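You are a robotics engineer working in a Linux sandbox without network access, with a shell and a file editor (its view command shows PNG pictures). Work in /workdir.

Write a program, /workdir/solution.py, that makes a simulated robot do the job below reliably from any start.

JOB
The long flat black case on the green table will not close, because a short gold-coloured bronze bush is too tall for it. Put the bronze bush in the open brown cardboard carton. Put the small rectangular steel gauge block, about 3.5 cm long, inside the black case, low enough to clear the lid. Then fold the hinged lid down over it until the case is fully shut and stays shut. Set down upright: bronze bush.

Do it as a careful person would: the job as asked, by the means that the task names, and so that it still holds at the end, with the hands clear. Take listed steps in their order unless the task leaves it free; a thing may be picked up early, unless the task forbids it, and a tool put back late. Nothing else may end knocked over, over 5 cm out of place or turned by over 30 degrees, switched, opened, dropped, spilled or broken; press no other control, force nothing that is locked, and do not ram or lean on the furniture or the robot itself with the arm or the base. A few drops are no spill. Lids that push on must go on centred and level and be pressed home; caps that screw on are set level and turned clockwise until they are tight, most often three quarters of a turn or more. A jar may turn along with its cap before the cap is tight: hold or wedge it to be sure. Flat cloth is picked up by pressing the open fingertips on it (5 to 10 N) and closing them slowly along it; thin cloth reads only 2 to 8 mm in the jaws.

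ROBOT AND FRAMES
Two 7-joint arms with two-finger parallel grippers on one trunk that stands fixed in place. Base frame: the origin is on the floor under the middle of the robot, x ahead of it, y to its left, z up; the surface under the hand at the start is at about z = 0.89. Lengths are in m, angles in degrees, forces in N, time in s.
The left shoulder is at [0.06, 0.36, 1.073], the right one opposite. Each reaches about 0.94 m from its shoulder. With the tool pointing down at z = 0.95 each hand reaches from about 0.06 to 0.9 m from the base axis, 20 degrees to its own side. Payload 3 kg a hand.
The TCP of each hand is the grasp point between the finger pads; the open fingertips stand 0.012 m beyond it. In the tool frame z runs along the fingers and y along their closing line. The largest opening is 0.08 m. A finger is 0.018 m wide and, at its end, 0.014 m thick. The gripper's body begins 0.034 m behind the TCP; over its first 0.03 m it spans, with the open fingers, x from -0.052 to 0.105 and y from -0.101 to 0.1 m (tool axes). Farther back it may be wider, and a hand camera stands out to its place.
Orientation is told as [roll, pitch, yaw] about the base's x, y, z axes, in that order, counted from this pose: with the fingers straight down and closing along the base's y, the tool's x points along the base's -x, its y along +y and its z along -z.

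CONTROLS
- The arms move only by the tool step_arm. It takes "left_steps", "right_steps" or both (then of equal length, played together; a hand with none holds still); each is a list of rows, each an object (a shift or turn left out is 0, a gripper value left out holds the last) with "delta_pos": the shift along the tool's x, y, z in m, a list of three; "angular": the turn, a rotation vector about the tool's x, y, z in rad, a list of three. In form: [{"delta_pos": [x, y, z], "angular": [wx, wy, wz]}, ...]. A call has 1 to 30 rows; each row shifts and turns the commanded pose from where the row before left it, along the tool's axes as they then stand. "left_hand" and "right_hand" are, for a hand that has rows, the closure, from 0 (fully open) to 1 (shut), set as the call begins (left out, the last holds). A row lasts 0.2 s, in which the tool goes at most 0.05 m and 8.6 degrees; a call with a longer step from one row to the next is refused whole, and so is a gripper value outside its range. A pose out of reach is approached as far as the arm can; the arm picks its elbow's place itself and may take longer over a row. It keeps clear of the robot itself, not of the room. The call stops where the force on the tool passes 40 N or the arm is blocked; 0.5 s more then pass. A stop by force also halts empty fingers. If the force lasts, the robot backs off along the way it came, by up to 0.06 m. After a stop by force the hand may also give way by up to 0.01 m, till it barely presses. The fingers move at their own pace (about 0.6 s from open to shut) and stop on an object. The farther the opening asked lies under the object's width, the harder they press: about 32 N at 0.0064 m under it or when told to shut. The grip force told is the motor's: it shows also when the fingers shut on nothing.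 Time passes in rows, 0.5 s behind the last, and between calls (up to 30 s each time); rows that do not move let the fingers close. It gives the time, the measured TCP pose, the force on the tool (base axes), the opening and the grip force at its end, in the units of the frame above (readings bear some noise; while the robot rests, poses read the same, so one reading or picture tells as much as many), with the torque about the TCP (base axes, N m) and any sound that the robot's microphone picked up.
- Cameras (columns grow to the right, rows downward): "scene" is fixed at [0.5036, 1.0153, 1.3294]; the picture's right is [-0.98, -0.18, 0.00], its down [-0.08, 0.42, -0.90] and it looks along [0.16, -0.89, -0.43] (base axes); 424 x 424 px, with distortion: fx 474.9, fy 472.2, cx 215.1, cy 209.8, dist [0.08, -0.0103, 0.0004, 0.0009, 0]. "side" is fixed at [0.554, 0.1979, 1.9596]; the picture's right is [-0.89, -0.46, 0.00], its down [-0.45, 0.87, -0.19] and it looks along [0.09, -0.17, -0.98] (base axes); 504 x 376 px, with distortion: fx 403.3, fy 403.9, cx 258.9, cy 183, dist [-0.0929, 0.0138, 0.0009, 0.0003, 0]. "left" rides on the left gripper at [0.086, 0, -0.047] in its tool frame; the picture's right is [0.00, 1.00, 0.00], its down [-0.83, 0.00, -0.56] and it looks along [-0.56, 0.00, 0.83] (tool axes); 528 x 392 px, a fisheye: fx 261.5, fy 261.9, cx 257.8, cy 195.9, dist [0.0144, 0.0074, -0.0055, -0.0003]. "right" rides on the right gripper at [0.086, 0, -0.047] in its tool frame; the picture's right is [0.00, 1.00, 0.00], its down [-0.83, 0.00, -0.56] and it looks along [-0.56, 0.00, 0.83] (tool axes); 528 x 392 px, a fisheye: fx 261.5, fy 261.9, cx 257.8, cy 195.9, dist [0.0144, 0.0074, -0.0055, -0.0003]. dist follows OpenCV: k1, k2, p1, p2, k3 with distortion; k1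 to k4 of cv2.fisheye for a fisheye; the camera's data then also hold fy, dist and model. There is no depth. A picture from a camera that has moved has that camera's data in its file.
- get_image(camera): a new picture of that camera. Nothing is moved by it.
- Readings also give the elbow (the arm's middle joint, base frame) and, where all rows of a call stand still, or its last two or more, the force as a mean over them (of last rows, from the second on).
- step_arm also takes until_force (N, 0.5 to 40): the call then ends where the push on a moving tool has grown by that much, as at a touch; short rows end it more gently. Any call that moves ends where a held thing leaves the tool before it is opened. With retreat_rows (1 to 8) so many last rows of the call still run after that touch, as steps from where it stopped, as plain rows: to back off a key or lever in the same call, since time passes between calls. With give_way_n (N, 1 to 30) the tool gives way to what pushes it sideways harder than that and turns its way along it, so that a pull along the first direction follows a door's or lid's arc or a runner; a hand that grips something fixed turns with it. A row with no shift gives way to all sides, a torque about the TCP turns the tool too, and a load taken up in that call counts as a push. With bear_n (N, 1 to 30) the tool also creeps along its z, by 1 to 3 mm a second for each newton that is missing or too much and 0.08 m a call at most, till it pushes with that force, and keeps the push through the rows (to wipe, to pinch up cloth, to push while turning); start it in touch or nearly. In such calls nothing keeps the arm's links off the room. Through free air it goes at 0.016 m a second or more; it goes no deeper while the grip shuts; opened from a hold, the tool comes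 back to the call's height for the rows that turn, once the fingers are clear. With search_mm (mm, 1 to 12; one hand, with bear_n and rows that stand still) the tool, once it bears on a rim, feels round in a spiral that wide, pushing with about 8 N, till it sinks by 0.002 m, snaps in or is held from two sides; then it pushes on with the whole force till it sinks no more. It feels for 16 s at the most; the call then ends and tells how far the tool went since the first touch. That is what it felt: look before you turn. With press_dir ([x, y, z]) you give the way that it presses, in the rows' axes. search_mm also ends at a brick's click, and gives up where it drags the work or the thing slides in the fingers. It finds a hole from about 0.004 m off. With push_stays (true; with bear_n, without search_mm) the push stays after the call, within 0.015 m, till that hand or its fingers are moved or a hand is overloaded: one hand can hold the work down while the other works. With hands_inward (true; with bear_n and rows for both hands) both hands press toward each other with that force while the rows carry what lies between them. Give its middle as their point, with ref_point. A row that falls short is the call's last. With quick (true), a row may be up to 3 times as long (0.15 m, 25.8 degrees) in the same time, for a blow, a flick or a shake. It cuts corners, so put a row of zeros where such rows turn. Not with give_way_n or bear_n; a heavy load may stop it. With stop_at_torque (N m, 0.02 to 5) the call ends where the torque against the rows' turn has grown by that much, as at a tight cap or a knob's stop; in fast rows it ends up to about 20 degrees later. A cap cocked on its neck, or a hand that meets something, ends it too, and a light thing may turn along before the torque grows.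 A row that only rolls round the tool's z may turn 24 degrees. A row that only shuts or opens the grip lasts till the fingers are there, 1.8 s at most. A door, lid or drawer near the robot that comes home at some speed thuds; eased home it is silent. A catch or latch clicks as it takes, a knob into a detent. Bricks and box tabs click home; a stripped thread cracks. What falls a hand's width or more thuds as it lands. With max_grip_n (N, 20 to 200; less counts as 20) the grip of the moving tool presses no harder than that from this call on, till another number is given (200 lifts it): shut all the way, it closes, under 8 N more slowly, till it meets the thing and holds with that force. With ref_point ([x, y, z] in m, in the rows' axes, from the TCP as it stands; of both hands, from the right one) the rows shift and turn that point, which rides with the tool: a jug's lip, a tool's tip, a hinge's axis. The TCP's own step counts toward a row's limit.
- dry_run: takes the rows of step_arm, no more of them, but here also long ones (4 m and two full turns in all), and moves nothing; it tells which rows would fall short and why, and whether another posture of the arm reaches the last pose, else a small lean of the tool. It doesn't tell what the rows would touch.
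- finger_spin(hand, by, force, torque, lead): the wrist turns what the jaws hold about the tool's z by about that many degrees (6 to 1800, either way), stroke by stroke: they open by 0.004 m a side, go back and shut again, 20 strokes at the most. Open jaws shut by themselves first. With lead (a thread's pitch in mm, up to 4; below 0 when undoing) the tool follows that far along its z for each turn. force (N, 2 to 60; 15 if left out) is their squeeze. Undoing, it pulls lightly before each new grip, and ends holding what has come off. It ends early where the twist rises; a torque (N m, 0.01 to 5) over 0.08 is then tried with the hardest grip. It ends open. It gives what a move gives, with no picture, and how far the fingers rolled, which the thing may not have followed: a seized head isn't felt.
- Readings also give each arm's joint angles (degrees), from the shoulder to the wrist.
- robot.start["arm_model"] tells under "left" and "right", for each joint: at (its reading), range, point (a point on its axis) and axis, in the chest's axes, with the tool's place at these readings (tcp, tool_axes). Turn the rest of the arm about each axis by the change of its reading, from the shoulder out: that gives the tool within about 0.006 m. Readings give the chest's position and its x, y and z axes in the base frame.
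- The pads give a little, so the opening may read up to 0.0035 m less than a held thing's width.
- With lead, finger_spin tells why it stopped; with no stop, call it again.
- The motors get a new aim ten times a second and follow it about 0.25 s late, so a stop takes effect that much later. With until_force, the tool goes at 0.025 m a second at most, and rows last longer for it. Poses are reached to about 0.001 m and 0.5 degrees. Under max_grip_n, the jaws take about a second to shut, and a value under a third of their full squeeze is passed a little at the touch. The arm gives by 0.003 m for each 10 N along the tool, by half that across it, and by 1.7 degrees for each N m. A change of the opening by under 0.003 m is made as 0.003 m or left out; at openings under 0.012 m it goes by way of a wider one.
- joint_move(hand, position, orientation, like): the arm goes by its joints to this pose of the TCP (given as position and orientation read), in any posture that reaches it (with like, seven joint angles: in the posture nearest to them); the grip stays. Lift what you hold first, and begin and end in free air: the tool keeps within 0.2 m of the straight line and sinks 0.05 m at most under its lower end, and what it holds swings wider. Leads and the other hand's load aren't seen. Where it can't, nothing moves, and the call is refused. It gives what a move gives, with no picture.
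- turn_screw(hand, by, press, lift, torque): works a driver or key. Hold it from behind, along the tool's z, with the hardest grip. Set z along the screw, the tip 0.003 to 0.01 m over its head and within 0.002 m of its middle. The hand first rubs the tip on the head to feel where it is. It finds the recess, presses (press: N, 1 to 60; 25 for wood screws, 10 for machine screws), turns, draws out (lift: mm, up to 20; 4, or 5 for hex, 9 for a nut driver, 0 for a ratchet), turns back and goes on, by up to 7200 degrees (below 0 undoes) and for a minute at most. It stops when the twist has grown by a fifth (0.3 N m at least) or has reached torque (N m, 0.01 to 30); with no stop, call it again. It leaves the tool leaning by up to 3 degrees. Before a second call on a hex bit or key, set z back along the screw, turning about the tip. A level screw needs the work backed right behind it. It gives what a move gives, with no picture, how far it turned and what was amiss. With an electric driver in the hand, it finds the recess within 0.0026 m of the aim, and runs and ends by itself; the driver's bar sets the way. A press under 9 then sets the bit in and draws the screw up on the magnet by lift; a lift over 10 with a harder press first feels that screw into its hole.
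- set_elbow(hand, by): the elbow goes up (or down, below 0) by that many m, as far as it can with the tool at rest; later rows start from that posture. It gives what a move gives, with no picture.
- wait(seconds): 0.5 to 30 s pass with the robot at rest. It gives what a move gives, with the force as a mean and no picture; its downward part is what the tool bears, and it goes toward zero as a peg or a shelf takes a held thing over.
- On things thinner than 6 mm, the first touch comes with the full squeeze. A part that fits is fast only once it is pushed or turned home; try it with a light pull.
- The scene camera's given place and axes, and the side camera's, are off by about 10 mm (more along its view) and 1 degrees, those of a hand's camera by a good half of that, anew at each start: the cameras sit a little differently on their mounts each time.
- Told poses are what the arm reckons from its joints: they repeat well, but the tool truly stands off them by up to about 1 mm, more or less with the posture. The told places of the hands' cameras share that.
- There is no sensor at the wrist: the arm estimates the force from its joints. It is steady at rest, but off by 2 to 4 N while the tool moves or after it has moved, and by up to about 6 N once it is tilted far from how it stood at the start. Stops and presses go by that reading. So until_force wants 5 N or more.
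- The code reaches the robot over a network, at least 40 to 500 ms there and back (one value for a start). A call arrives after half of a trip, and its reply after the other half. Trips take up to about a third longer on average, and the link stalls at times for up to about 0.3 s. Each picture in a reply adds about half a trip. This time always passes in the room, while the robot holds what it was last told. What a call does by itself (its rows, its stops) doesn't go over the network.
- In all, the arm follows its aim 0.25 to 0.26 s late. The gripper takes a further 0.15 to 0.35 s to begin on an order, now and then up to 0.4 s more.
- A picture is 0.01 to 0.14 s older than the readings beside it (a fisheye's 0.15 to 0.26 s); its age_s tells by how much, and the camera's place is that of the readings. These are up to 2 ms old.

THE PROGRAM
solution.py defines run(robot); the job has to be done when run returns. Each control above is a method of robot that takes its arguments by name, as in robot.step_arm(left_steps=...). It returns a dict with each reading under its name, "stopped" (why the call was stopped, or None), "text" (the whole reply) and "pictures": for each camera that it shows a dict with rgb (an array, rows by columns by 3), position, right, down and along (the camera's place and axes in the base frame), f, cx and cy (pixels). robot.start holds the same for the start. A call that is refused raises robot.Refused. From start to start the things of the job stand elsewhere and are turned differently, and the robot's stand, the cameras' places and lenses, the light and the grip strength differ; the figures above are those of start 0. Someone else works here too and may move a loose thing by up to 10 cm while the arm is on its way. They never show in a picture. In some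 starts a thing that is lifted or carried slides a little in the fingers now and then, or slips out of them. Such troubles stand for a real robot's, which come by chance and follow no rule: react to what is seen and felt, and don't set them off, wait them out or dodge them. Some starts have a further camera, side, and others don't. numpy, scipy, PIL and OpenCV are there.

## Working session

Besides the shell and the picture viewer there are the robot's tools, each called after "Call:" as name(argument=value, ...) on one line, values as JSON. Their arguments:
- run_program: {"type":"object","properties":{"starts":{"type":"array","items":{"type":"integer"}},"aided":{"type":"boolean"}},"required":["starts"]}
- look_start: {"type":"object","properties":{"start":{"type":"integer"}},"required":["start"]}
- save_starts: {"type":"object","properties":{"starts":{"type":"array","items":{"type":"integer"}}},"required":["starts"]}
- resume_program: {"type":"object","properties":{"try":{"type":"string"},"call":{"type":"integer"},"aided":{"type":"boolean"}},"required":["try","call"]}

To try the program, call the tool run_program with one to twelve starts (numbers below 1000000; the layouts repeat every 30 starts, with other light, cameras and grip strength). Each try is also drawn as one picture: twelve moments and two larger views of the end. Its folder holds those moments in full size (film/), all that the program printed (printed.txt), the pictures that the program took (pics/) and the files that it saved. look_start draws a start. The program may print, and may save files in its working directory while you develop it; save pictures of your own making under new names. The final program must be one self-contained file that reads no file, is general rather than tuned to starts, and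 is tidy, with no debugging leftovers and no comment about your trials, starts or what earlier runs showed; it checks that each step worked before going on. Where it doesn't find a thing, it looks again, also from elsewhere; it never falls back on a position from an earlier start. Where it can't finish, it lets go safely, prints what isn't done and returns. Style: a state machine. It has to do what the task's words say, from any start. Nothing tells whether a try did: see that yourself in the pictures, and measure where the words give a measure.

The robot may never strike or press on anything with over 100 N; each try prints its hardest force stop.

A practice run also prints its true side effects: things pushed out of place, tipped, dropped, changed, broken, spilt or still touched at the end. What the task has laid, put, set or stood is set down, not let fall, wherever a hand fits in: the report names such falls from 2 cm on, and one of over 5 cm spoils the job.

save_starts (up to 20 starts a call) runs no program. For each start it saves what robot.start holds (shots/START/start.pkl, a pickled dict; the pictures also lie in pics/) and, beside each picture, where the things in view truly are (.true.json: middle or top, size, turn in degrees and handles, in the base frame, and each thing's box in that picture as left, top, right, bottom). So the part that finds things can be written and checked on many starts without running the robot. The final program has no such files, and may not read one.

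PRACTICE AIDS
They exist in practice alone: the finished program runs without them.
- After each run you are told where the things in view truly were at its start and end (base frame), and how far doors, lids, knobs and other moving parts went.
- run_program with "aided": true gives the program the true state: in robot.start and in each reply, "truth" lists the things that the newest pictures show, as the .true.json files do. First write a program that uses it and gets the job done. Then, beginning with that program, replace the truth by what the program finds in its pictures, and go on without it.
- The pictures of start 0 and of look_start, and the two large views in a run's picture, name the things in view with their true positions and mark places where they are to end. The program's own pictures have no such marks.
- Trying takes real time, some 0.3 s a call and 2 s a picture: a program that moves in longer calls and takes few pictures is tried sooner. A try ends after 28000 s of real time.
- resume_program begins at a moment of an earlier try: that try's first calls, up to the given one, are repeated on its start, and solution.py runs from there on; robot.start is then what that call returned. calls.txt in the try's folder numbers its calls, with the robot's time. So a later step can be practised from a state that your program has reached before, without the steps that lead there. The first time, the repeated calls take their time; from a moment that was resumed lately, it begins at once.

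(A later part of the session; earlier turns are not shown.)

```bash
cd /workdir; wc -l src/*; cat build.sh; cat src/p1_head.py
```

```text
  146 src/p1_head.py
  241 src/p2_view.py
  388 src/p3_things.py
  222 src/p4_scene.py
  205 src/p5_arm.py
  229 src/p6_plan.py
  368 src/p7_job.py
 1799 total
#!/bin/bash
cd /workdir; cat src/p*.py > solution.py
if [ "$1" != final ]; then cat devlog.py >> solution.py; fi
if [ -n "$2" ]; then cat $2 >> solution.py; fi
python3 -m py_compile solution.py && wc -l solution.py
"""Bush into the carton, gauge block into the case, lid shut.

The hand cameras are first calibrated on the table's texture. Things are then found by fitting
their outlines to several pictures, and every move is planned against a model of the hand, the
arm's reach and the things on the table. A state machine (class Job) does the steps in order,
looks again before each one and checks it afterwards.
"""
import itertools
from collections import Counter
from dataclasses import dataclass, replace
from enum import Enum
from functools import cached_property, lru_cache

import cv2
import numpy as np
from scipy.ndimage import distance_transform_edt
from scipy.optimize import least_squares
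from scipy.spatial.transform import Rotation

UP = np.array([0.0, 0.0, 1.0])
TABLE_Z = 0.89

# Sizes of the things, in m.
CASE_SIZE = (0.28, 0.10, 0.018)
CASE_WALL, CASE_FLOOR, LID_THICKNESS = 0.006, 0.004, 0.012
LID_OPEN = 105.0
CARTON_SIZE = (0.36, 0.17, 0.06)
CARTON_WALL, CARTON_FLOOR = 0.005, 0.003
BUSH_DIAMETER, BUSH_BORE, BUSH_HEIGHT = 0.023, 0.0165, 0.025
BLOCK_LENGTH, BLOCK_SIDES = 0.035, (0.009, 0.014)
SMALL_THING_HEIGHT = 0.026
TRAY_SIZE = (0.60, 0.40, 0.085)
TRAY_OVERHANG, TRAY_UNDERSIDE = 0.055, 0.044
BOTTLE_HEIGHT, BOTTLE_LABEL_HEIGHT = 0.21, 0.11

# The robot, in m and degrees.
SHOULDERS = {"left": np.array([0.06, 0.36, 1.073]), "right": np.array([0.06, -0.36, 1.073])}
REACH, ARM_LENGTH = 0.94, 0.7194            # from the shoulder to the TCP and to the wrist
WRIST_BACK, WRIST_OFFSET = 0.2077, 0.088    # the wrist's place behind the TCP and beside the tool's axis
TWIST_RANGE = (-205.0, 115.0)
CAMERA_PLACE = np.array([0.086, 0.0, -0.047])
FULL_OPENING, EMPTY_JAWS = 0.08, 0.004
TIP_LENGTH, TIP_HALF_WIDTH = 0.012, 0.009

# How the work is done.
TIP_GAP = 0.002                             # between the fingertips and the ground at a grasp, in m
WAY_IN = (0.055, 0.027, 0.0)                # how far back the hand is on its way to a grasp or a resting place, in m
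RISE = 0.015                                # how much higher it is on that way, in m
LOWEST_LOOKOUT = TABLE_Z + 0.05               # of the TCP while a picture is taken, in m
CLOSE_UP = (0.055, 0.065, 0.08, 0.1, 0.125)     # distances from which an end of the bush is looked at, in m
LEAST_SCORES = (0.62, 0.62, 0.5, 0.4)       # that a part's fit needs, after so many searches for it
TOP_GLINT = 0.21                            # the least glint of the bush's top end, as a log ratio of brightness
QUARTER_TURNS = ((-50, 25), (-45, 25), (-50, 18), (25, -50), (25, -45), (18, -50))  # the hand's lean before and after
CARTON_PUSH, CARTON_LEVER = 0.05, 0.15      # how far the carton's end may be pushed aside, and how far out, in m
LID_CONTACT = 0.083                         # how far from the hinge the fingertips push the lid, in m
LID_STOPS = (100.0, 85.0, 75.0)             # angles at which the lid stays by itself
LID_PRESS = 28.0                            # the hardest press on the lid, in N


# ---------------------------------------------------------------- geometry

def unit(vectors):
    return vectors / np.linalg.norm(vectors, axis=-1, keepdims=True)


def heading(degrees):
    """The level unit vector with this azimuth."""
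    angle = np.radians(degrees)
    return np.array([np.cos(angle), np.sin(angle), 0.0])


def azimuth(vector):
    return float(np.degrees(np.arctan2(vector[1], vector[0])))


def wrap(degrees, period=360.0):
    return (degrees + period / 2) % period - period / 2


def level_axes(yaw):
    return np.column_stack([heading(yaw), heading(yaw + 90), UP])


@lru_cache(maxsize=4096)
def tool_axes(closing, lean=0.0):
    """Axes of a hand whose fingers close along a level line with the azimuth `closing`.

    The hand leans about that line, toward its camera's side if `lean` is positive.
    """
    y = heading(closing)
    angle = np.radians(lean)
    z = -np.cos(angle) * UP - np.sin(angle) * heading(closing + 90)
    return np.column_stack([np.cross(y, z), y, z])


def nearest_shoulder(points):
    """How far points are from the nearer shoulder, seen from above."""
    return np.min([np.linalg.norm((points - shoulder)[..., :2], axis=-1) for shoulder in SHOULDERS.values()], axis=0)


@dataclass(frozen=True, eq=False)
class Pose:
    p: np.ndarray
    axes: np.ndarray

    def shifted(self, shift):
        return Pose(self.p + shift, self.axes)

    def backed(self, distance):
        return self.shifted(-distance * self.axes[:, 2])

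    def to_base(self, points):
        return np.asarray(points) @ self.axes.T + self.p

    def to_local(self, points):
        return (np.asarray(points) - self.p) @ self.axes

    def turn_to(self, other):
        return Rotation.from_matrix(self.axes.T @ other.axes).as_rotvec()

    def toward(self, other, share):
        turn = Rotation.from_rotvec(share * self.turn_to(other)).as_matrix()
        return Pose(self.p + share * (other.p - self.p), self.axes @ turn)


CUBE = np.array(list(itertools.product((-1.0, 1.0), repeat=3)))


@dataclass(frozen=True, eq=False)
class Box:
    pose: Pose
    half: np.ndarray

    @staticmethod
    def spanning(frame, low, high):
        """The box between two corners that are given in a frame."""
        low, high = np.array(low), np.array(high)
        return Box(Pose(frame.to_base((low + high) / 2), frame.axes), (high - low) / 2)

    def corners(self):
        return self.pose.to_base(CUBE * self.half)

    def distance(self, points):
        """Signed distance of points from the surface."""
        excess = np.abs(self.pose.to_local(points)) - self.half
        return np.linalg.norm(np.maximum(excess, 0), axis=-1) + np.minimum(excess.max(axis=-1), 0)
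```

```bash
cd /workdir; cat src/p7_job.py
```

```text
# ---------------------------------------------------------------- the job

class State(Enum):
    """Each state is run by the method of Job that its value names."""
    SURVEY = "survey"
    SEARCH = "search"
    INSPECT = "inspect"
    TELL_ENDS = "tell_ends"
    PLAN = "plan"
    SWING_LID = "swing_lid"
    TURN_CARTON = "turn_carton"
    GRASP = "grasp"
    CARRY = "carry"
    SET_DOWN = "set_down"
    SHUT_LID = "shut_lid"
    CHECK_LID = "check_lid"
    RECOVER = "recover"
    END = "end"


MOST_VISITS = {State.SURVEY: 9, State.INSPECT: 90, State.SWING_LID: 6, State.SHUT_LID: 5}
STEPS = ("the bronze bush is not standing in the carton", "the gauge block is not in the case", "the case is not shut")


class Job:
    def __init__(self, robot):
        self.robot = robot
        self.arms = [Arm(robot, side) for side in ("right", "left")]
        self.planner = Planner(self.arms)
        self.arm = self.arms[0]     # the arm at work
        self.step = 0               # the index of the first of STEPS that is still to do
        self.scene = None
        self.views = []             # the pictures of the last survey
        self.surveys = 0
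        self.leads = []             # places at which to look for the part
        self.false_leads = []       # those at which it was not
        self.searches = 0           # since the part was last seen
        self.part = None
        self.doubted = None         # the part as it was last thought to be gone
        self.kept_upright = True    # whether the bush is known to stand the right way up
        self.grip = None
        self.direct = True          # whether the part goes straight to its container, or by way of the table
        self.was_set_down = False
        self.target = None          # the pose that the hand is working toward
        self.wanted = None          # the scene as it should be for the grasp
        self.carton_turned = False

    def run(self):
        state, visits = State.SURVEY, Counter()
        while state is not State.END:
            visits[state] += 1
            if visits[state] > MOST_VISITS.get(state, 50):
                break
            try:
                state = getattr(self, state.value)()
            except (Setback, self.robot.Refused) as trouble:
                print(f"{state.value}: {trouble}")
                state = State.RECOVER
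        self.end()

    # Helpers

    @property
    def kind(self):
        return (Bush, Block)[self.step]

    @property
    def container(self):
        return (self.scene.carton, self.scene.case)[self.step]

    def go_on(self):
        """The state in which the job goes on after a survey, a setback or a finished step."""
        if self.scene is None:
            return State.SURVEY
        if self.arm.load is not None:
            return State.CARRY
        if self.step < 2:
            return State.INSPECT if self.leads else State.SEARCH
        return State.SHUT_LID if self.step == 2 else State.END

    def park(self, arm):
        place = (arm.shoulder + 0.36 * heading(25 * arm.sign)) * (1, 1, 0) + (TABLE_Z + 0.36) * UP
        if arm.load is None and np.linalg.norm(arm.pose.p - place) > 0.02:
            arm.travel(self.scene, Pose(place, tool_axes(90)), FULL_OPENING)

    def use(self, arm):
        """Gives an arm the table: the other one goes out of its way."""
        self.arm = self.arms[1 - self.arms.index(arm)]
        self.park(self.arm)
        self.arm = arm

    def look(self):
        """A picture from where the hand stands; the case and the carton must still be in their places."""
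        view = self.arm.look()
        if self.scene.contradicted_by(view):
            self.views = []
            raise Setback("the case or the carton is not as it was")
        return view

    def looks_at(self, point, count, distances=(0.17, 0.2, 0.24), normal=UP):
        """Takes pictures of a face with this middle and normal, one by one and from different sides."""
        eyes = []
        arms = sorted(self.arms, key=lambda arm: np.linalg.norm(point - arm.shoulder) - 0.12 * (arm is self.arm))
        for _ in range(count):
            arm, pose = self.planner.lookout(self.scene, arms, point, normal, distances, eyes)
            if arm is None:
                return
            self.use(arm)
            self.target = pose
            arm.travel(self.scene, pose, FULL_OPENING)
            self.target = None
            eyes.append(pose.to_base(CAMERA_PLACE))
            yield self.look()

    def glint_at(self, end, count):
        """The mean of the two brightest glints at an end of the bush, or None if that end can't be seen."""
        glints = []
        for view in self.looks_at(end.p, count, CLOSE_UP, end.axes[:, 2]):
            glint = chamfer_glint(view, end)
            glints = glints if glint is None else sorted(glints + [glint])[-2:]
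            if len(glints) == 2 and glints[0] > TOP_GLINT:
                break
        return np.mean(glints) if glints else None

    def spots(self, scene, direct):
        if not direct:
            return table_spots(scene, self.part)
        return carton_spots(scene) if self.kind is Bush else case_spots(scene.case)

    def is_home(self, part):
        return self.container.holds(part) and part.upright

    def take_stock(self):
        """The state that follows on a sighting of the part."""
        return self.finish_step() if self.was_set_down and self.is_home(self.part) else State.PLAN

    def finish_step(self):
        self.step += 1
        self.leads, self.was_set_down = [], False
        return self.go_on()

    # The states

    def survey(self):
        """Sweeps both cameras over the table and finds the case, the carton and the clutter."""
        earlier, holder = self.scene, self.arm if self.arm.load is not None else None
        views = [] if self.surveys else [arm.view(self.robot.start["pictures"][arm.side]) for arm in self.arms]
        self.surveys += 1
        for swing in (0, 22, -22):
            for arm in sorted(self.arms, key=lambda arm: arm is holder):
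                self.use(arm)
                for twist, radius, height in ((70, 0.6, 0.26), (0, 0.66, 0.24), (-70, 0.62, 0.26)):
                    place = arm.shoulder + radius * heading(arm.outward + swing * arm.sign)
                    arm.travel(self.scene, arm.twisted(place * (1, 1, 0) + (TABLE_Z + height) * UP, -UP, twist), FULL_OPENING)
                    views.append(arm.look())
            if earlier is None:
                calibrate(views)
            case = find_case(views, earlier and earlier.case)
            carton = case and find_carton(views, case.solids())
            if carton:
                self.scene = Scene.seen_in(views, case, carton)
                self.views, self.leads = views, []
                return self.go_on()
        raise Setback("the case or the carton is not to be seen")

    def search(self):
        """Lists the places where the part seems to lie, and then those that were hard to see."""
        fits = self.scene.search(self.kind, self.views)
        self.searches, self.false_leads = self.searches + 1, []
        self.leads = [part.frame.p for part, score in fits[:3] if score > 0.25] + self.scene.blind_spots(5)
        return State.INSPECT

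    def inspect(self):
        """Looks closely at the next lead. This also checks a part that has been set down."""
        if not self.leads:
            return State.SURVEY
        lead = self.leads.pop(0)
        views = list(self.looks_at(lead + 0.012 * UP, 2))
        fits = self.scene.search(self.kind, views, lead)
        aimed_at = [(part, score) for part, score in fits if np.linalg.norm(part.frame.p - lead) < 0.05]
        part = best_of(aimed_at, LEAST_SCORES[min(self.searches, len(LEAST_SCORES) - 1)])
        if part is None:
            self.false_leads.append(lead)
            self.leads[:0] = [part.frame.p for part, score in fits if score > min(LEAST_SCORES)
                              and np.linalg.norm(self.false_leads - part.frame.p, axis=1).min() > 0.05]
            return State.INSPECT
        if self.kind is Bush:
            part = posture_of(part, views)
            part = replace(part, top=int(self.kept_upright and part.standing))
        self.part, self.leads, self.false_leads, self.searches = part, [part.frame.p], [], 0
        return self.take_stock() if part.upright else State.TELL_ENDS

    def tell_ends(self):
        """Finds out which end of a bush that has fallen or been turned is its top."""
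        bush = self.part
        if bush.standing:
            glint = self.glint_at(bush.end(1), 6)
            lead = 0 if glint is None else glint - TOP_GLINT
        else:
            glints = [self.glint_at(bush.end(sign), 2) for sign in (1, -1)]
            lead = np.subtract(*(TOP_GLINT / 2 if glint is None else glint for glint in glints))
        self.part = replace(bush, top=int(np.sign(lead)))
        self.kept_upright = self.part.upright
        return self.take_stock()

    def plan(self):
        """Takes the easiest way: straight or by way of the table, and with the lid or the carton moved if need be."""
        now = self.scene
        openings = [(0.0, State.GRASP, now)]
        openings += [(2.5 + (LID_OPEN - angle) / 20, State.SWING_LID, now.with_lid(angle))
                     for angle in LID_STOPS if abs(angle - now.case.lid) > 6]
        if self.kind is Block and not self.carton_turned:
            openings += [(10.0, State.TURN_CARTON, scene) for scene in now.with_carton_turned()]
        ways = [(extra + 4 * (not direct), direct, *way) for extra, *way in openings for direct in (True, False)]
        least, best = np.inf, None
        for extra, direct, state, scene in sorted(ways, key=lambda way: way[0]):
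            if extra < least:
                cost, arm, grasp = self.planner.transfer(scene, self.part, self.spots(scene, direct), direct)
                if cost + extra < least:
                    least, best = cost + extra, (state, arm, scene, direct, grasp)
        if best is None:
            print(f"No hand can take the {self.part.name}.")
            return self.finish_step() if self.is_home(self.part) else State.END
        state, arm, self.wanted, self.direct, self.grip = best
        if state is State.GRASP:
            self.use(arm)
        return state

    def turn_carton(self):
        """Pushes one end of the carton a little aside, to make room for the hand."""
        arm, (inside, pushed, eased) = self.planner.carton_stroke(self.scene, self.wanted)
        self.use(arm)
        self.target = inside
        arm.travel(self.scene, arm.raised(inside, inside.p[2] + 0.045), 0.0)
        self.look()
        arm.move([inside], 0.012, until_force=10)
        self.carton_turned, self.views = True, []
        arm.move([pushed], 0.004, until_force=15)
        self.scene, self.target = self.wanted, None
        arm.move([eased, eased, arm.raised(eased, eased.p[2] + 0.045)], 0.012)
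        return State.SURVEY

    def push_lid(self, goal):
        arm, path = self.planner.lid_stroke(self.scene, goal)
        self.use(arm)
        self.target = path[1]
        arm.travel(self.scene, path[0], 0.0)
        self.look()
        self.views, views = [], self.views      # if the stroke fails, the lid's angle is unknown
        arm.move(path[1:], 0.012, until_force=12)
        self.scene, self.views, self.target = self.scene.with_lid(goal), views, None

    def swing_lid(self):
        """Swings the lid part of the way, to make room for the hand."""
        away = 0.008 * np.sign(self.wanted.case.lid - self.scene.case.lid) * self.scene.case.frame.axes[:, 1]
        self.push_lid(self.wanted.case.lid)
        clear = self.arm.pose.shifted(away)
        self.arm.move([clear, clear, self.arm.raised(clear, TABLE_Z + 0.17)], 0.012)
        self.look()
        return State.INSPECT

    def grasp(self):
        arm, grip, self.target = self.arm, self.grip, self.grip.pose
        path = way_in(grip.pose, grip.rise)
        arm.travel(self.scene, path[0], grip.opening)
        in_front = self.scene.in_front(self.scene.container_of(self.part))
        seen, score = fit_part(self.part, [self.look()], in_front, any_posture=False)
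        found_again = self.doubted and self.doubted.gap_to(self.part) < 0.004
        if score >= 0 and not found_again and (score < 0.15 or seen.gap_to(self.part) > 0.008):
            self.target, self.doubted = None, self.part
            raise Setback(f"the {self.part.name} is no longer where it was")
        self.was_set_down = False
        arm.move(path[1:], 0.02, until_force=10)
        arm.set_jaws(0.0)
        if not max(grip.widths[0], EMPTY_JAWS) < arm.opening < grip.widths[1]:
            arm.set_jaws(grip.opening)
            raise Setback(f"the jaws have not got the {self.part.name}")
        arm.load, self.target = grip.corners, None
        self.kept_upright = False
        arm.move(path[-2::-1], 0.012)
        return State.CARRY

    def carry(self):
        """Brings the part over its resting place and sees that this is still there."""
        placings = self.planner.placings(self.scene, self.arm, self.grip, self.spots(self.scene, self.direct))
        if not placings and self.direct:
            self.direct = False
            return State.CARRY
        if not placings:
            return State.END
        self.target = placings[0][1]
        self.arm.travel(self.scene, way_in(self.target)[0])
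        self.look()
        return State.SET_DOWN

    def set_down(self):
        arm, path = self.arm, way_in(self.target)
        arm.move(path[1:-1], 0.02, until_force=10)
        for _ in range(3):
            arm.follow([self.target.shifted(-0.006 * UP)], 0.0015, until_force=6)
            if arm.pose.p[2] < self.target.p[2] + 0.003:
                break
        if arm.pose.p[2] > self.target.p[2] + 0.012:
            raise Setback("the part has met something above its resting place")
        self.leads = [arm.pose.to_base(arm.load.mean(axis=0)) * (1, 1, 0) + TABLE_Z * UP]
        arm.load, self.target, self.was_set_down = None, None, True
        self.kept_upright = self.grip.held.upright
        arm.set_jaws(max(self.grip.opening, arm.opening + 0.012))
        arm.move(path[-2::-1], 0.012)
        return State.INSPECT

    def shut_lid(self):
        """Folds the lid down and presses it, a little harder each time, till its catch takes."""
        self.push_lid(12.0)
        arm, self.arm.heard = self.arm, ""
        self.scene = self.scene.with_lid(0.0)
        above, resting = arm.pose, arm.force[2]
        shut_z = TABLE_Z + CASE_SIZE[2] + LID_THICKNESS + TIP_LENGTH
        arm.follow([above.shifted((shut_z + 0.004 - above.p[2]) * UP)], 0.004)
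        for _ in range(8):
            if "click" in arm.heard or arm.force[2] - resting > LID_PRESS:
                break
            arm.follow([arm.pose.shifted(-0.003 * UP)], 0.002)
        latched = "click" in arm.heard or abs(arm.pose.p[2] - shut_z) < 0.0025
        arm.follow([above, arm.raised(above, TABLE_Z + 0.12)], 0.012)
        if not latched:
            raise Setback("the lid's catch has not taken")
        return State.CHECK_LID

    def check_lid(self):
        views = list(self.looks_at(self.scene.case.frame.p + 0.035 * UP, 1, (0.24, 0.28)))
        case = best_of([fit_container(replace(self.scene.case, lid=angle), views) for angle in (0, 40, 80)], 0.3)
        if case is None or case.lid > 12:
            self.views = []
            raise Setback("the lid has not stayed down")
        return self.finish_step()

    def recover(self):
        """Backs the hand off, notes what has failed, and finds out where to go on."""
        arm = self.arm
        if self.target is not None and self.views:
            self.planner.failed.append((arm.side, self.target))
        self.target = None
        if self.step < 2 and self.grip is not None and arm.opening < EMPTY_JAWS:
            self.leads.insert(0, arm.pose.p * (1, 1, 0) + TABLE_Z * UP)
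        clear = arm.pose.backed(float(np.clip(TABLE_Z + 0.09 - arm.pose.p[2], 0, 0.06)))
        arm.follow([clear, clear], 0.012)
        return self.go_on() if self.views else State.SURVEY

    def end(self):
        """Sets down what is still held, takes the hands away and tells what is not done."""
        for arm in self.arms:
            try:
                if arm.load is not None:
                    arm.follow([arm.pose.shifted((TABLE_Z - arm.pose.p[2]) * UP)], 0.003, until_force=6)
                    arm.load = None
                    arm.set_jaws(arm.opening + 0.015)
                    arm.follow([arm.pose.backed(0.07)], 0.012)
                self.park(arm)
            except (Setback, self.robot.Refused) as trouble:
                print(f"end: {trouble}")
        print("Not done: " + "; ".join(STEPS[self.step:]) + "." if self.step < len(STEPS) else "The job is done.")


def run(robot):
    Job(robot).run()
```

```bash
cd /workdir; cat src/p5_arm.py src/p6_plan.py
```

```text
# ---------------------------------------------------------------- the arms

class Setback(Exception):
    """Something did not go as planned; the job backs off, looks again and tries anew."""


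def balls(low, high, radius):
    """Balls that fill a box, as rows of x, y, z and radius."""
    spans = [np.linspace(a + radius, b - radius, 1 + int(np.ceil(((b - a) / radius - 2.01) / 1.5)))
             for a, b in zip(low, high)]
    return np.array([(*centre, radius) for centre in itertools.product(*spans)])


# The hand in its tool frame: one shut finger, and the body with the camera and the flange.
FINGER = np.vstack([balls((-0.009, 0, -0.012), (0.009, 0.014, 0.012), 0.005),
                    balls((-0.011, 0, -0.038), (0.011, 0.028, -0.012), 0.008)])
BODY = np.vstack([balls((-0.021, -0.102, -0.058), (0.021, 0.102, -0.034), 0.012),
                  balls((-0.032, -0.102, -0.15), (0.032, 0.102, -0.05), 0.032),
                  balls((-0.054, -0.017, -0.084), (-0.03, 0.017, -0.041), 0.012),
                  balls((0.073, -0.016, -0.084), (0.112, 0.016, -0.043), 0.011),
                  balls((0.02, -0.015, -0.11), (0.09, 0.015, -0.08), 0.015),
                  balls((-0.046, -0.046, -0.3), (0.046, 0.046, -0.12), 0.046)])
# The wrist and the forearm: balls so far up the forearm and so far to the side on which the wrist bulges.
FOREARM = ((0.0, 0.0), (0.0, 0.075), (0.08, 0.0), (0.08, 0.06), (0.16, 0.02), (0.24, 0.0))
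FOREARM_RADIUS = 0.055


def stacked(poses):
    return np.array([pose.p for pose in poses]), np.array([pose.axes for pose in poses])


def shortfall(value, least, ample, slack=0.0):
    """A cost: 0 for an ample value and 1 for the least that will do; steep in the slack below, then infinite."""
    cost = ramp(value, ample, least) ** 2 + 8 * ramp(value, least, least - slack - 1e-9)
    return np.where(value < least - slack, np.inf, cost)


class Arm:
    def __init__(self, robot, side):
        self.robot, self.side = robot, side
        self.sign = 1 if side == "left" else -1
        self.shoulder = SHOULDERS[side]
        self.camera = Camera()
        self.load = None        # the corners of the held part, in the tool frame
        self.heard = ""
        self.read(robot.start)
        self.outward = azimuth(self.pose.p - self.shoulder)

    # What the arm can reach

    def wrist(self, p, z):
        """The wrist's middle, and the direction in which it stands off the tool's axis."""
        on_axis = p - WRIST_BACK * z
        inward = self.shoulder - on_axis
        inward = unit(inward - np.sum(inward * z, axis=-1, keepdims=True) * z)
        return on_axis + WRIST_OFFSET * inward, inward

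    def spare_reach(self, p, axes):
        return ARM_LENGTH - np.linalg.norm(self.wrist(p, axes[..., 2])[0] - self.shoulder, axis=-1)

    def twist(self, p, axes):
        """About the angle of the last joint."""
        inward = np.einsum("...i,...ij", self.wrist(p, axes[..., 2])[1], axes)
        angle = self.sign * np.degrees(np.arctan2(inward[..., 1], inward[..., 0]))
        middle = np.mean(TWIST_RANGE)
        return middle + wrap(angle - middle)

    def twisted(self, p, z, twist):
        """The pose with this place, direction of the fingers and twist."""
        x = Rotation.from_rotvec(-self.sign * np.radians(twist) * z).apply(self.wrist(p, z)[1])
        return Pose(p, np.column_stack([x, np.cross(z, x), z]))

    def clearance(self, scene, p, axes, opening, load=None):
        """For each pose, the least gap between the things and the hand, its load or the forearm."""
        load = np.zeros((0, 3)) if load is None else load
        working = np.vstack([FINGER, FINGER * (1, -1, 1, 1), np.column_stack([load, np.zeros(len(load))])])
        local = np.vstack([working, BODY])
        travel = np.zeros(len(local))
        travel[:2 * len(FINGER)] = np.repeat((0.5, -0.5), len(FINGER))
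        spread = np.multiply.outer(np.broadcast_to(opening, len(p)), travel)
        hand = p[:, None] + local[:, :3] @ axes.swapaxes(1, 2) + spread[..., None] * axes[:, None, :, 1]
        wrist, inward = self.wrist(p, axes[..., 2])
        bulge, forearm = self.sign * np.cross(axes[..., 2], inward), unit(unit(self.shoulder - wrist) + 0.14 * UP)
        links = [wrist + along * forearm + aside * bulge for along, aside in FOREARM]
        points = np.concatenate([hand, np.stack(links, axis=1)], axis=1)
        radii = np.concatenate([local[:, 3], np.full(len(links), FOREARM_RADIUS)])
        return np.min(scene.gaps(points, np.arange(len(radii)) < len(working)) - radii, axis=1)

    def strain(self, scene, poses, opening, load=None, rise=None, gap=(0.002, 0.016)):
        """The cost of each pose for being tight or at the arm's limits; infinite where it won't do.

        With a `rise`, the way in to each pose counts as well.
        """
        p, axes = stacked(poses)
        opening = np.broadcast_to(opening, len(p))
        twist = self.twist(p, axes)
        stages = [p] + [p + np.multiply.outer(rise, UP) - back * axes[..., 2] for back in WAY_IN if rise is not None]
        cost = (shortfall(np.minimum(twist - TWIST_RANGE[0], TWIST_RANGE[1] - twist), 0, 30)
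                + 2 * shortfall(self.spare_reach(np.array(stages), axes).min(axis=0), 0.0, 0.03, slack=0.003))
        tightness = np.where(np.isfinite(cost), 0.0, np.inf)
        for staged in stages:
            left = np.flatnonzero(np.isfinite(tightness))
            if len(left):
                gaps = self.clearance(scene, staged[left], axes[left], opening[left], load)
                tightness[left] = np.maximum(tightness[left], shortfall(gaps, *gap, slack=0.005))
        return cost + 3 * tightness

    # Ways through free air

    def raised(self, pose, height):
        """A pose lifted to a height, and drawn toward the shoulder as far as the reach asks."""
        if height <= pose.p[2]:
            return pose
        pose = pose.shifted((height - pose.p[2]) * UP)
        lack = 0.01 - self.spare_reach(pose.p, pose.axes)
        return pose.shifted(1.1 * max(lack, 0) * heading(azimuth(self.shoulder - pose.p)))

    def between(self, first, second):
        """The poses on a straight way that keeps the last joint within its range."""
        twists = [self.twist(pose.p, pose.axes) for pose in (first, second)]
        z0, z1 = first.axes[:, 2], second.axes[:, 2]
        turn = np.hypot(twists[1] - twists[0], np.degrees(np.arccos(min(z0 @ z1, 1.0))))
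        count = 1 + int(max(np.linalg.norm(second.p - first.p) / 0.024, turn / 7))
        return [self.twisted(first.p + share * (second.p - first.p), unit(z0 + share * (z1 - z0)),
                             twists[0] + share * (twists[1] - twists[0])) for share in np.linspace(0, 1, count + 1)]

    def route(self, scene, goal, opening):
        """The lowest way to a goal, up, across and down, that keeps well clear of the things."""
        def gaps(leg):
            return self.clearance(scene, *stacked(leg), opening, self.load)

        best, widest = None, -np.inf
        for height in np.arange(TABLE_Z + 0.07, TABLE_Z + 0.4, 0.02):
            stops = [self.pose, self.raised(self.pose, height), self.raised(goal, height), goal]
            up, across, down = (self.between(*pair) for pair in zip(stops, stops[1:]))
            if scene is None:
                return up + across + down
            rising, sinking = gaps(up), gaps(down)
            margin = min(gaps(across).min() - 0.025, rising.min() - 0.6 * min(rising[0], 0.025),
                         sinking.min() - 0.6 * min(sinking[-1], 0.025), self.spare_reach(*stacked(across)).min())
            if margin > widest:
                best, widest = up + up[-1:] + across + down[:1] + down, margin
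            if margin >= 0:
                break
        if widest < -0.015:
            raise Setback("there is no clear way for the hand")
        return best

    # Moving and looking

    def read(self, reply):
        turn = Rotation.from_euler("xyz", reply[f"{self.side}_orientation"], degrees=True).as_matrix()
        self.pose = Pose(np.array(reply[f"{self.side}_position"]), turn @ tool_axes(90))
        self.opening = reply[f"{self.side}_gripper_width"]
        self.force = np.array(reply[f"{self.side}_ft_force"])
        self.heard += str(reply.get("heard") or "")
        if self.load is not None and self.opening < EMPTY_JAWS:
            self.load = None
            raise Setback("the part has slipped out of the fingers")

    def rows(self, path, pace):
        """Rows for step_arm from the present pose along a path; a repeated pose makes a pause."""
        poses = [self.pose]
        for target in path:
            last = poses[-1]
            turn = np.degrees(np.linalg.norm(last.turn_to(target)))
            count = 1 + int(max(np.linalg.norm(target.p - last.p) / pace, turn / 8.4))
            poses += [last.toward(target, (index + 1) / count) for index in range(count)]
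        return [dict(delta_pos=first.to_local(second.p).tolist(), angular=first.turn_to(second).tolist())
                for first, second in zip(poses, poses[1:])]

    def follow(self, path, pace, opening=None, **options):
        """Follows a path at `pace` m a row. Returns whether it got through without a stop."""
        if opening is not None:
            options[f"{self.side}_hand"] = float(np.clip(1 - opening / FULL_OPENING, 0, 1))
        rows = self.rows(path, pace)
        for index in range(0, len(rows), 30):
            reply = self.robot.step_arm(**{f"{self.side}_steps": rows[index:index + 30]}, **options)
            self.read(reply)
            if reply["stopped"]:
                return False
        return True

    def move(self, path, pace, opening=None, **options):
        """Follows a path, and makes sure that the hand has arrived."""
        if not self.follow(path + path[-1:], pace, opening, **options):
            raise Setback("the hand was stopped on its way")
        if np.linalg.norm(self.pose.p - path[-1].p) > 0.005 or np.linalg.norm(self.pose.turn_to(path[-1])) > 0.07:
            raise Setback("the hand fell short")

    def travel(self, scene, goal, opening=None):
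        """Goes to a goal through free air; empty fingers are set to `opening` on the way."""
        opening = None if self.load is not None else opening
        self.move(self.route(scene, goal, max(opening or 0, self.opening)), 0.03, opening)

    def set_jaws(self, opening):
        self.follow([self.pose] * 2, 1.0, opening)

    def view(self, picture):
        return View(self.camera, picture, self.pose, self.opening, self.load)

    def look(self):
        return self.view(self.robot.get_image(camera=self.side)["pictures"][self.side])


# ---------------------------------------------------------------- planning

def way_in(pose, rise=RISE):
    """The poses that lead to a grasp or a resting place, the outermost first."""
    return [pose.shifted(rise * UP).backed(back) for back in WAY_IN] + [pose]


def tip_drop(lean):
    """How far the fingers' lowest corner is under the TCP."""
    return TIP_LENGTH * np.cos(np.radians(lean)) + TIP_HALF_WIDTH * abs(np.sin(np.radians(lean)))


@dataclass(frozen=True, eq=False)
class Grasp:
    held: Thing             # the part as it lies once the jaws are shut
    pose: Pose
    opening: float
    widths: tuple           # between which the shut jaws must read
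    lean: float             # of the hand when it sets the part down
    cost: float
    final: bool             # whether the part may go to its container in this hold, or only to the table

    @cached_property
    def corners(self):
        """The held part's corners in the tool frame."""
        return self.pose.to_local(self.held.solids()[0])

    @property
    def rise(self):
        """A hand that lies low comes in along its fingers, as it may have to reach under something."""
        return RISE if self.pose.axes[2, 2] < -np.cos(np.radians(42)) else 0.0

    def resting_pose(self, spot, closing):
        """The hand's pose when the part rests on a spot."""
        axes = tool_axes(closing, self.lean)
        corners = self.corners @ axes.T
        return Pose(spot - (*corners[:, :2].mean(axis=0), corners[:, 2].min()), axes)


def block_grasps(block):
    """Across the block's width, where jaws that are askew turn it as they shut, or from end to end.

    Askew from end to end, the jaws pinch only two edges: that will do just to move the block to a better place.
    """
    holds = []      # the closing line, the shift of the TCP, how the block turns, its width in the jaws, a cost
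    for skew, shift in itertools.product(range(-48, 49, 8), (0, -0.008, 0.008)):
        holds.append((90 + skew, shift * heading(0), skew, block.width, (skew / 24) ** 2 + 25 * abs(shift)))
    for skew, shift in itertools.product(range(-35, 36, 7), (0, -0.004, 0.004)):
        if not shift or abs(skew) < 25:
            cost = 0.7 + 2 * bool(skew) + (skew / 20) ** 2 + 200 * abs(shift)
            holds.append((skew, shift * heading(90 + skew), 0, BLOCK_LENGTH, cost))
    corners = block.frame.to_local(block.solids()[0])
    for (closing, shift, turn, width, cost), flip, lean, play in itertools.product(
            holds, (0, 180), (25, 18, 9, 0, -10, -20, -28, -35, -40, -44, -47, -50), (0.011, 0.006)):
        span = 2 * np.abs((corners - shift) @ heading(closing)).max()
        middle = block.frame.to_base(shift + (block.floor - TABLE_Z + TIP_GAP + tip_drop(lean)) * UP)
        yield Grasp(replace(block, yaw=block.yaw + turn), Pose(middle, tool_axes(block.yaw + closing + flip, lean)),
                    span + 2 * play, (width - 0.008, span + 0.008), lean,
                    cost + (lean / 45) ** 2 + 100 * (0.011 - play), final=(closing - turn) % 90 == 0)


def bush_holds(bush):
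    """The closing lines for a bush, each with its skew and the hand's leans before and after the move.

    Jaws that are askew turn a lying bush as they shut. A hand that leans the other way after the move stands a
    lying bush up, or lays a standing one down; so a bush that is upside down takes two such moves.
    """
    level = [(lean, lean) for lean in (22, 14, 7, 0, -10, -22, -35)]
    if bush.standing:
        return [(closing, 0, *leans) for closing in range(0, 360, 10)
                for leans in level + list(QUARTER_TURNS if bush.top < 0 else ())]
    return [(bush.yaw + side + skew, skew, *leans) for side in range(0, 360, 90) for skew in range(-36, 37, 12)
            for leans in level + list(QUARTER_TURNS if side % 180 and abs(skew) < 30 else ())]


def bush_grasps(bush):
    corners = bush.solids()[0] - bush.middle
    for (closing, skew, lean, later), play in itertools.product(bush_holds(bush), (0.012, 0.006)):
        axes, held = tool_axes(closing, lean), replace(bush, yaw=bush.yaw + skew)
        top_rise = bush.top * (tool_axes(closing, later) @ axes.T @ held.axis)[2]
        if top_rise < -0.5 and not bush.standing:
            continue
        cost = (skew / 18) ** 2 + 100 * (0.012 - play)
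        if lean == later:
            cost += (lean / 30) ** 2 + (0 if bush.upright else 5)
            gaps = (0.006, 0.01, 0.014) if bush.standing else (TIP_GAP,)
            places = [(bush.frame.p + shift * heading(closing + 90), gap, 70 * (gap - gaps[0]) + 150 * abs(shift))
                      for gap in gaps for shift in (0, -0.004, 0.004)]
        else:
            cost += (75 - abs(lean - later)) / 12
            middle = bush.middle + 0.003 * (lean < -30) * axes[:, 0]
            places = [(middle + axes[:, 2] * (bush.floor + TIP_GAP + tip_drop(lean) - middle[2]) / axes[2, 2], TIP_GAP, 0)]
        span = 2 * np.abs(corners @ axes[:, 1]).max()
        for (x, y, _), gap, extra in places:
            yield Grasp(held, Pose(np.array([x, y, bush.floor + gap + tip_drop(lean)]), axes), span + 2 * play,
                        (BUSH_DIAMETER - 0.004, span + 0.003), later, cost + extra, final=top_rise > 0.5)


def case_spots(case):
    """Pairs of a resting place and its cost."""
    return [(case.frame.to_base((along, across, CASE_FLOOR)), 3 * abs(along) + 20 * abs(across))
            for along in (0, -0.04, 0.04, -0.08, 0.08) for across in (0, 0.01, 0.02, -0.01)]


def carton_spots(scene):
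    spots = scene.carton.frame.to_base(list(itertools.product(
        np.arange(-0.125, 0.13, 0.025), (-0.035, -0.018, 0, 0.018, 0.035), [CARTON_FLOOR])))
    costs = 4 * shortfall(scene.floor.grid.read(scene.floor.room, spots), 0.03, 0.07)
    return [(spots[index], costs[index]) for index in np.argsort(costs)[:30] if np.isfinite(costs[index])]


def table_spots(scene, part):
    """Bare places on which a part can be put down for a better grasp."""
    spots = scene.table.grid.points()[::10, ::10].reshape(-1, 3)
    spots = spots[scene.table.grid.read(scene.table.room, spots) > 0.04]
    way = np.linalg.norm(spots - part.frame.p, axis=-1)
    costs = (shortfall(np.min([box.distance(spots) for box in scene.boxes], axis=0), 0.045, 0.13) + way
             + shortfall(REACH - nearest_shoulder(spots), 0.12, 0.25))
    return [(spots[index], costs[index]) for index in np.argsort(costs)[:30] if np.isfinite(costs[index])]


class Planner:
    """Chooses poses for the arms, and keeps away from those that have failed."""

    def __init__(self, arms):
        self.arms = arms
        self.failed = []

    def costs(self, arm, scene, poses, opening, load=None, **limits):
        costs = arm.strain(scene, poses, opening, load, **limits)
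        p, axes = stacked(poses)
        for pose in (pose for side, pose in self.failed if side == arm.side):
            alike = np.sum(axes * pose.axes, axis=(1, 2)) > 1 + 2 * np.cos(np.radians(12))
            costs += 4 * (alike & (np.linalg.norm(p - pose.p, axis=-1) < 0.03))
        return costs

    def placings(self, scene, arm, grasp, spots):
        """Pairs of a cost and a pose in which a grasped part rests on one of the spots, the best first."""
        options = [(cost, grasp.resting_pose(spot, closing))
                   for spot, cost in spots for closing in scene.case.yaw + np.arange(0, 360, 12)]
        if not options:
            return []
        costs, poses = zip(*options)
        costs = costs + self.costs(arm, scene, poses, grasp.opening, grasp.corners, rise=RISE)
        return [(costs[index], poses[index]) for index in np.argsort(costs) if np.isfinite(costs[index])]

    def transfer(self, scene, part, spots, final):
        """The cost, arm and grasp of the best way to bring a part to one of the spots, for good if `final`."""
        grasps = list(block_grasps(part) if isinstance(part, Block) else bush_grasps(part))
        grasps = [grasp for grasp in grasps if grasp.final or not final]
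        best, placing_costs = (np.inf, None, None), {}
        if not grasps:
            return best
        poses, openings, rises = zip(*((grasp.pose, grasp.opening, grasp.rise) for grasp in grasps))
        options = [(grasp.cost + cost, arm, grasp) for arm in self.arms
                   for grasp, cost in zip(grasps, self.costs(arm, scene, poses, openings, rise=rises))]
        floor = min((cost for _, cost in spots), default=np.inf)
        for cost, arm, grasp in sorted(options, key=lambda option: option[0]):
            if cost + floor + 0.1 >= best[0]:
                break
            alike = (arm.side, grasp.lean, round(grasp.pose.p[2], 3), round(grasp.pose.axes[2, 0], 2))
            if alike not in placing_costs:
                placing_costs[alike] = next(iter(self.placings(scene, arm, grasp, spots)), (np.inf,))[0]
            if cost + placing_costs[alike] < best[0]:
                best = (cost + placing_costs[alike], arm, grasp)
        return best

    def lookout(self, scene, arms, point, normal, distances, eyes_before):
        """The arm and pose for a good picture of a face with this middle and normal, from another side than before."""
        poses, eyes, costs = [], [], []
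        for closing, lean, slant, distance in itertools.product(
                range(0, 360, 20), (0, -15, -30, 12, 25), (5, 13, 22, 35), distances):
            axes = tool_axes(closing, lean)
            sight = axes @ (-np.sin(np.radians(slant)), 0, np.cos(np.radians(slant)))
            pose = Pose(point - distance * sight - axes @ CAMERA_PLACE, axes)
            in_picture = np.radians(slant + 9) * distance > 0.02
            if in_picture and pose.p[2] > LOWEST_LOOKOUT and sight @ normal < -0.5:
                poses.append(pose)
                eyes.append(point - distance * sight)
                costs.append(4 * (1 + sight @ normal) + 1.3 * np.log(distance) + (lean / 60) ** 2 + (slant < 10) * 0.2)
        eyes, gap = np.array(eyes), (0.03, 0.05) if min(distances) > 0.1 else (0.013, 0.025)
        costs = np.where(scene.in_sight(eyes, point), costs, np.inf)
        for eye in eyes_before:
            costs += 2 * ramp(np.linalg.norm(unit(eyes - point) - unit(eye - point), axis=-1), 0.5, 0.1)
        options = []
        for rank, arm in enumerate(arms):
            turn = np.abs(arm.twist(*stacked(poses)) - arm.twist(arm.pose.p, arm.pose.axes))
            total = costs + self.costs(arm, scene, poses, FULL_OPENING, gap=gap) + turn / 250 + 0.7 * rank
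            options.append((total.min(), arm, poses[np.argmin(total)]))
        cost, arm, pose = min(options, key=lambda option: option[0])
        return (arm, pose) if np.isfinite(cost) else (None, None)

    def carton_stroke(self, scene, after):
        """The arm and path with which shut fingertips push the carton's wall from inside, to give the later scene."""
        side = np.sign(scene.carton.frame.to_local(after.carton.frame.p)[1])
        end = np.sign(after.carton.yaw - scene.carton.yaw) * side
        place = (end * CARTON_LEVER, side * (CARTON_SIZE[1] / 2 - 0.037), CARTON_SIZE[2] - 0.006)
        options = []
        for arm, turn, lean in itertools.product(self.arms, range(0, 360, 90), (0, 12, -12, -24)):
            first, last = (Pose(state.carton.frame.to_base(place), tool_axes(scene.carton.yaw + turn, lean))
                           for state in (scene, after))
            cost = self.costs(arm, scene, [first], 0.0) + self.costs(arm, after, [last], 0.0) + (lean / 20) ** 2
            options.append((cost[0], arm, [first, last.shifted(0.02 * side * after.carton.frame.axes[:, 1]), last]))
        cost, arm, path = min(options, key=lambda option: option[0])
        if not np.isfinite(cost):
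            raise Setback("no hand can reach into the carton")
        return arm, path

    def lid_stroke(self, scene, goal):
        """The arm and path with which shut fingertips swing the lid to an angle; it begins above the lid."""
        case = scene.case
        behind = 1 if goal < case.lid else -1
        start = case.lid + 20 * behind
        angles = np.linspace(start, goal, 2 + int(abs(goal - start) / 7))
        options = []
        for arm, along, turn in itertools.product(self.arms, (0, -0.05, 0.05, -0.1, 0.1), (0, 180)):
            contact = (along, LID_CONTACT, LID_THICKNESS * (behind > 0))
            offset = TIP_LENGTH * UP - behind * TIP_HALF_WIDTH * case.frame.axes[:, 1]
            path = [Pose(replace(case, lid=angle).lid_frame.to_base(contact) + offset, tool_axes(case.yaw + turn))
                    for angle in angles]
            path.insert(0, arm.raised(path[0], TABLE_Z + 0.16))
            costs = self.costs(arm, scene.with_lid(0), path, 0.0)
            options.append((costs.max() + 8 * abs(along), arm, path))
        cost, arm, path = min(options, key=lambda option: option[0])
        if not np.isfinite(cost):
            raise Setback("no hand can reach the lid")
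        return arm, path
```

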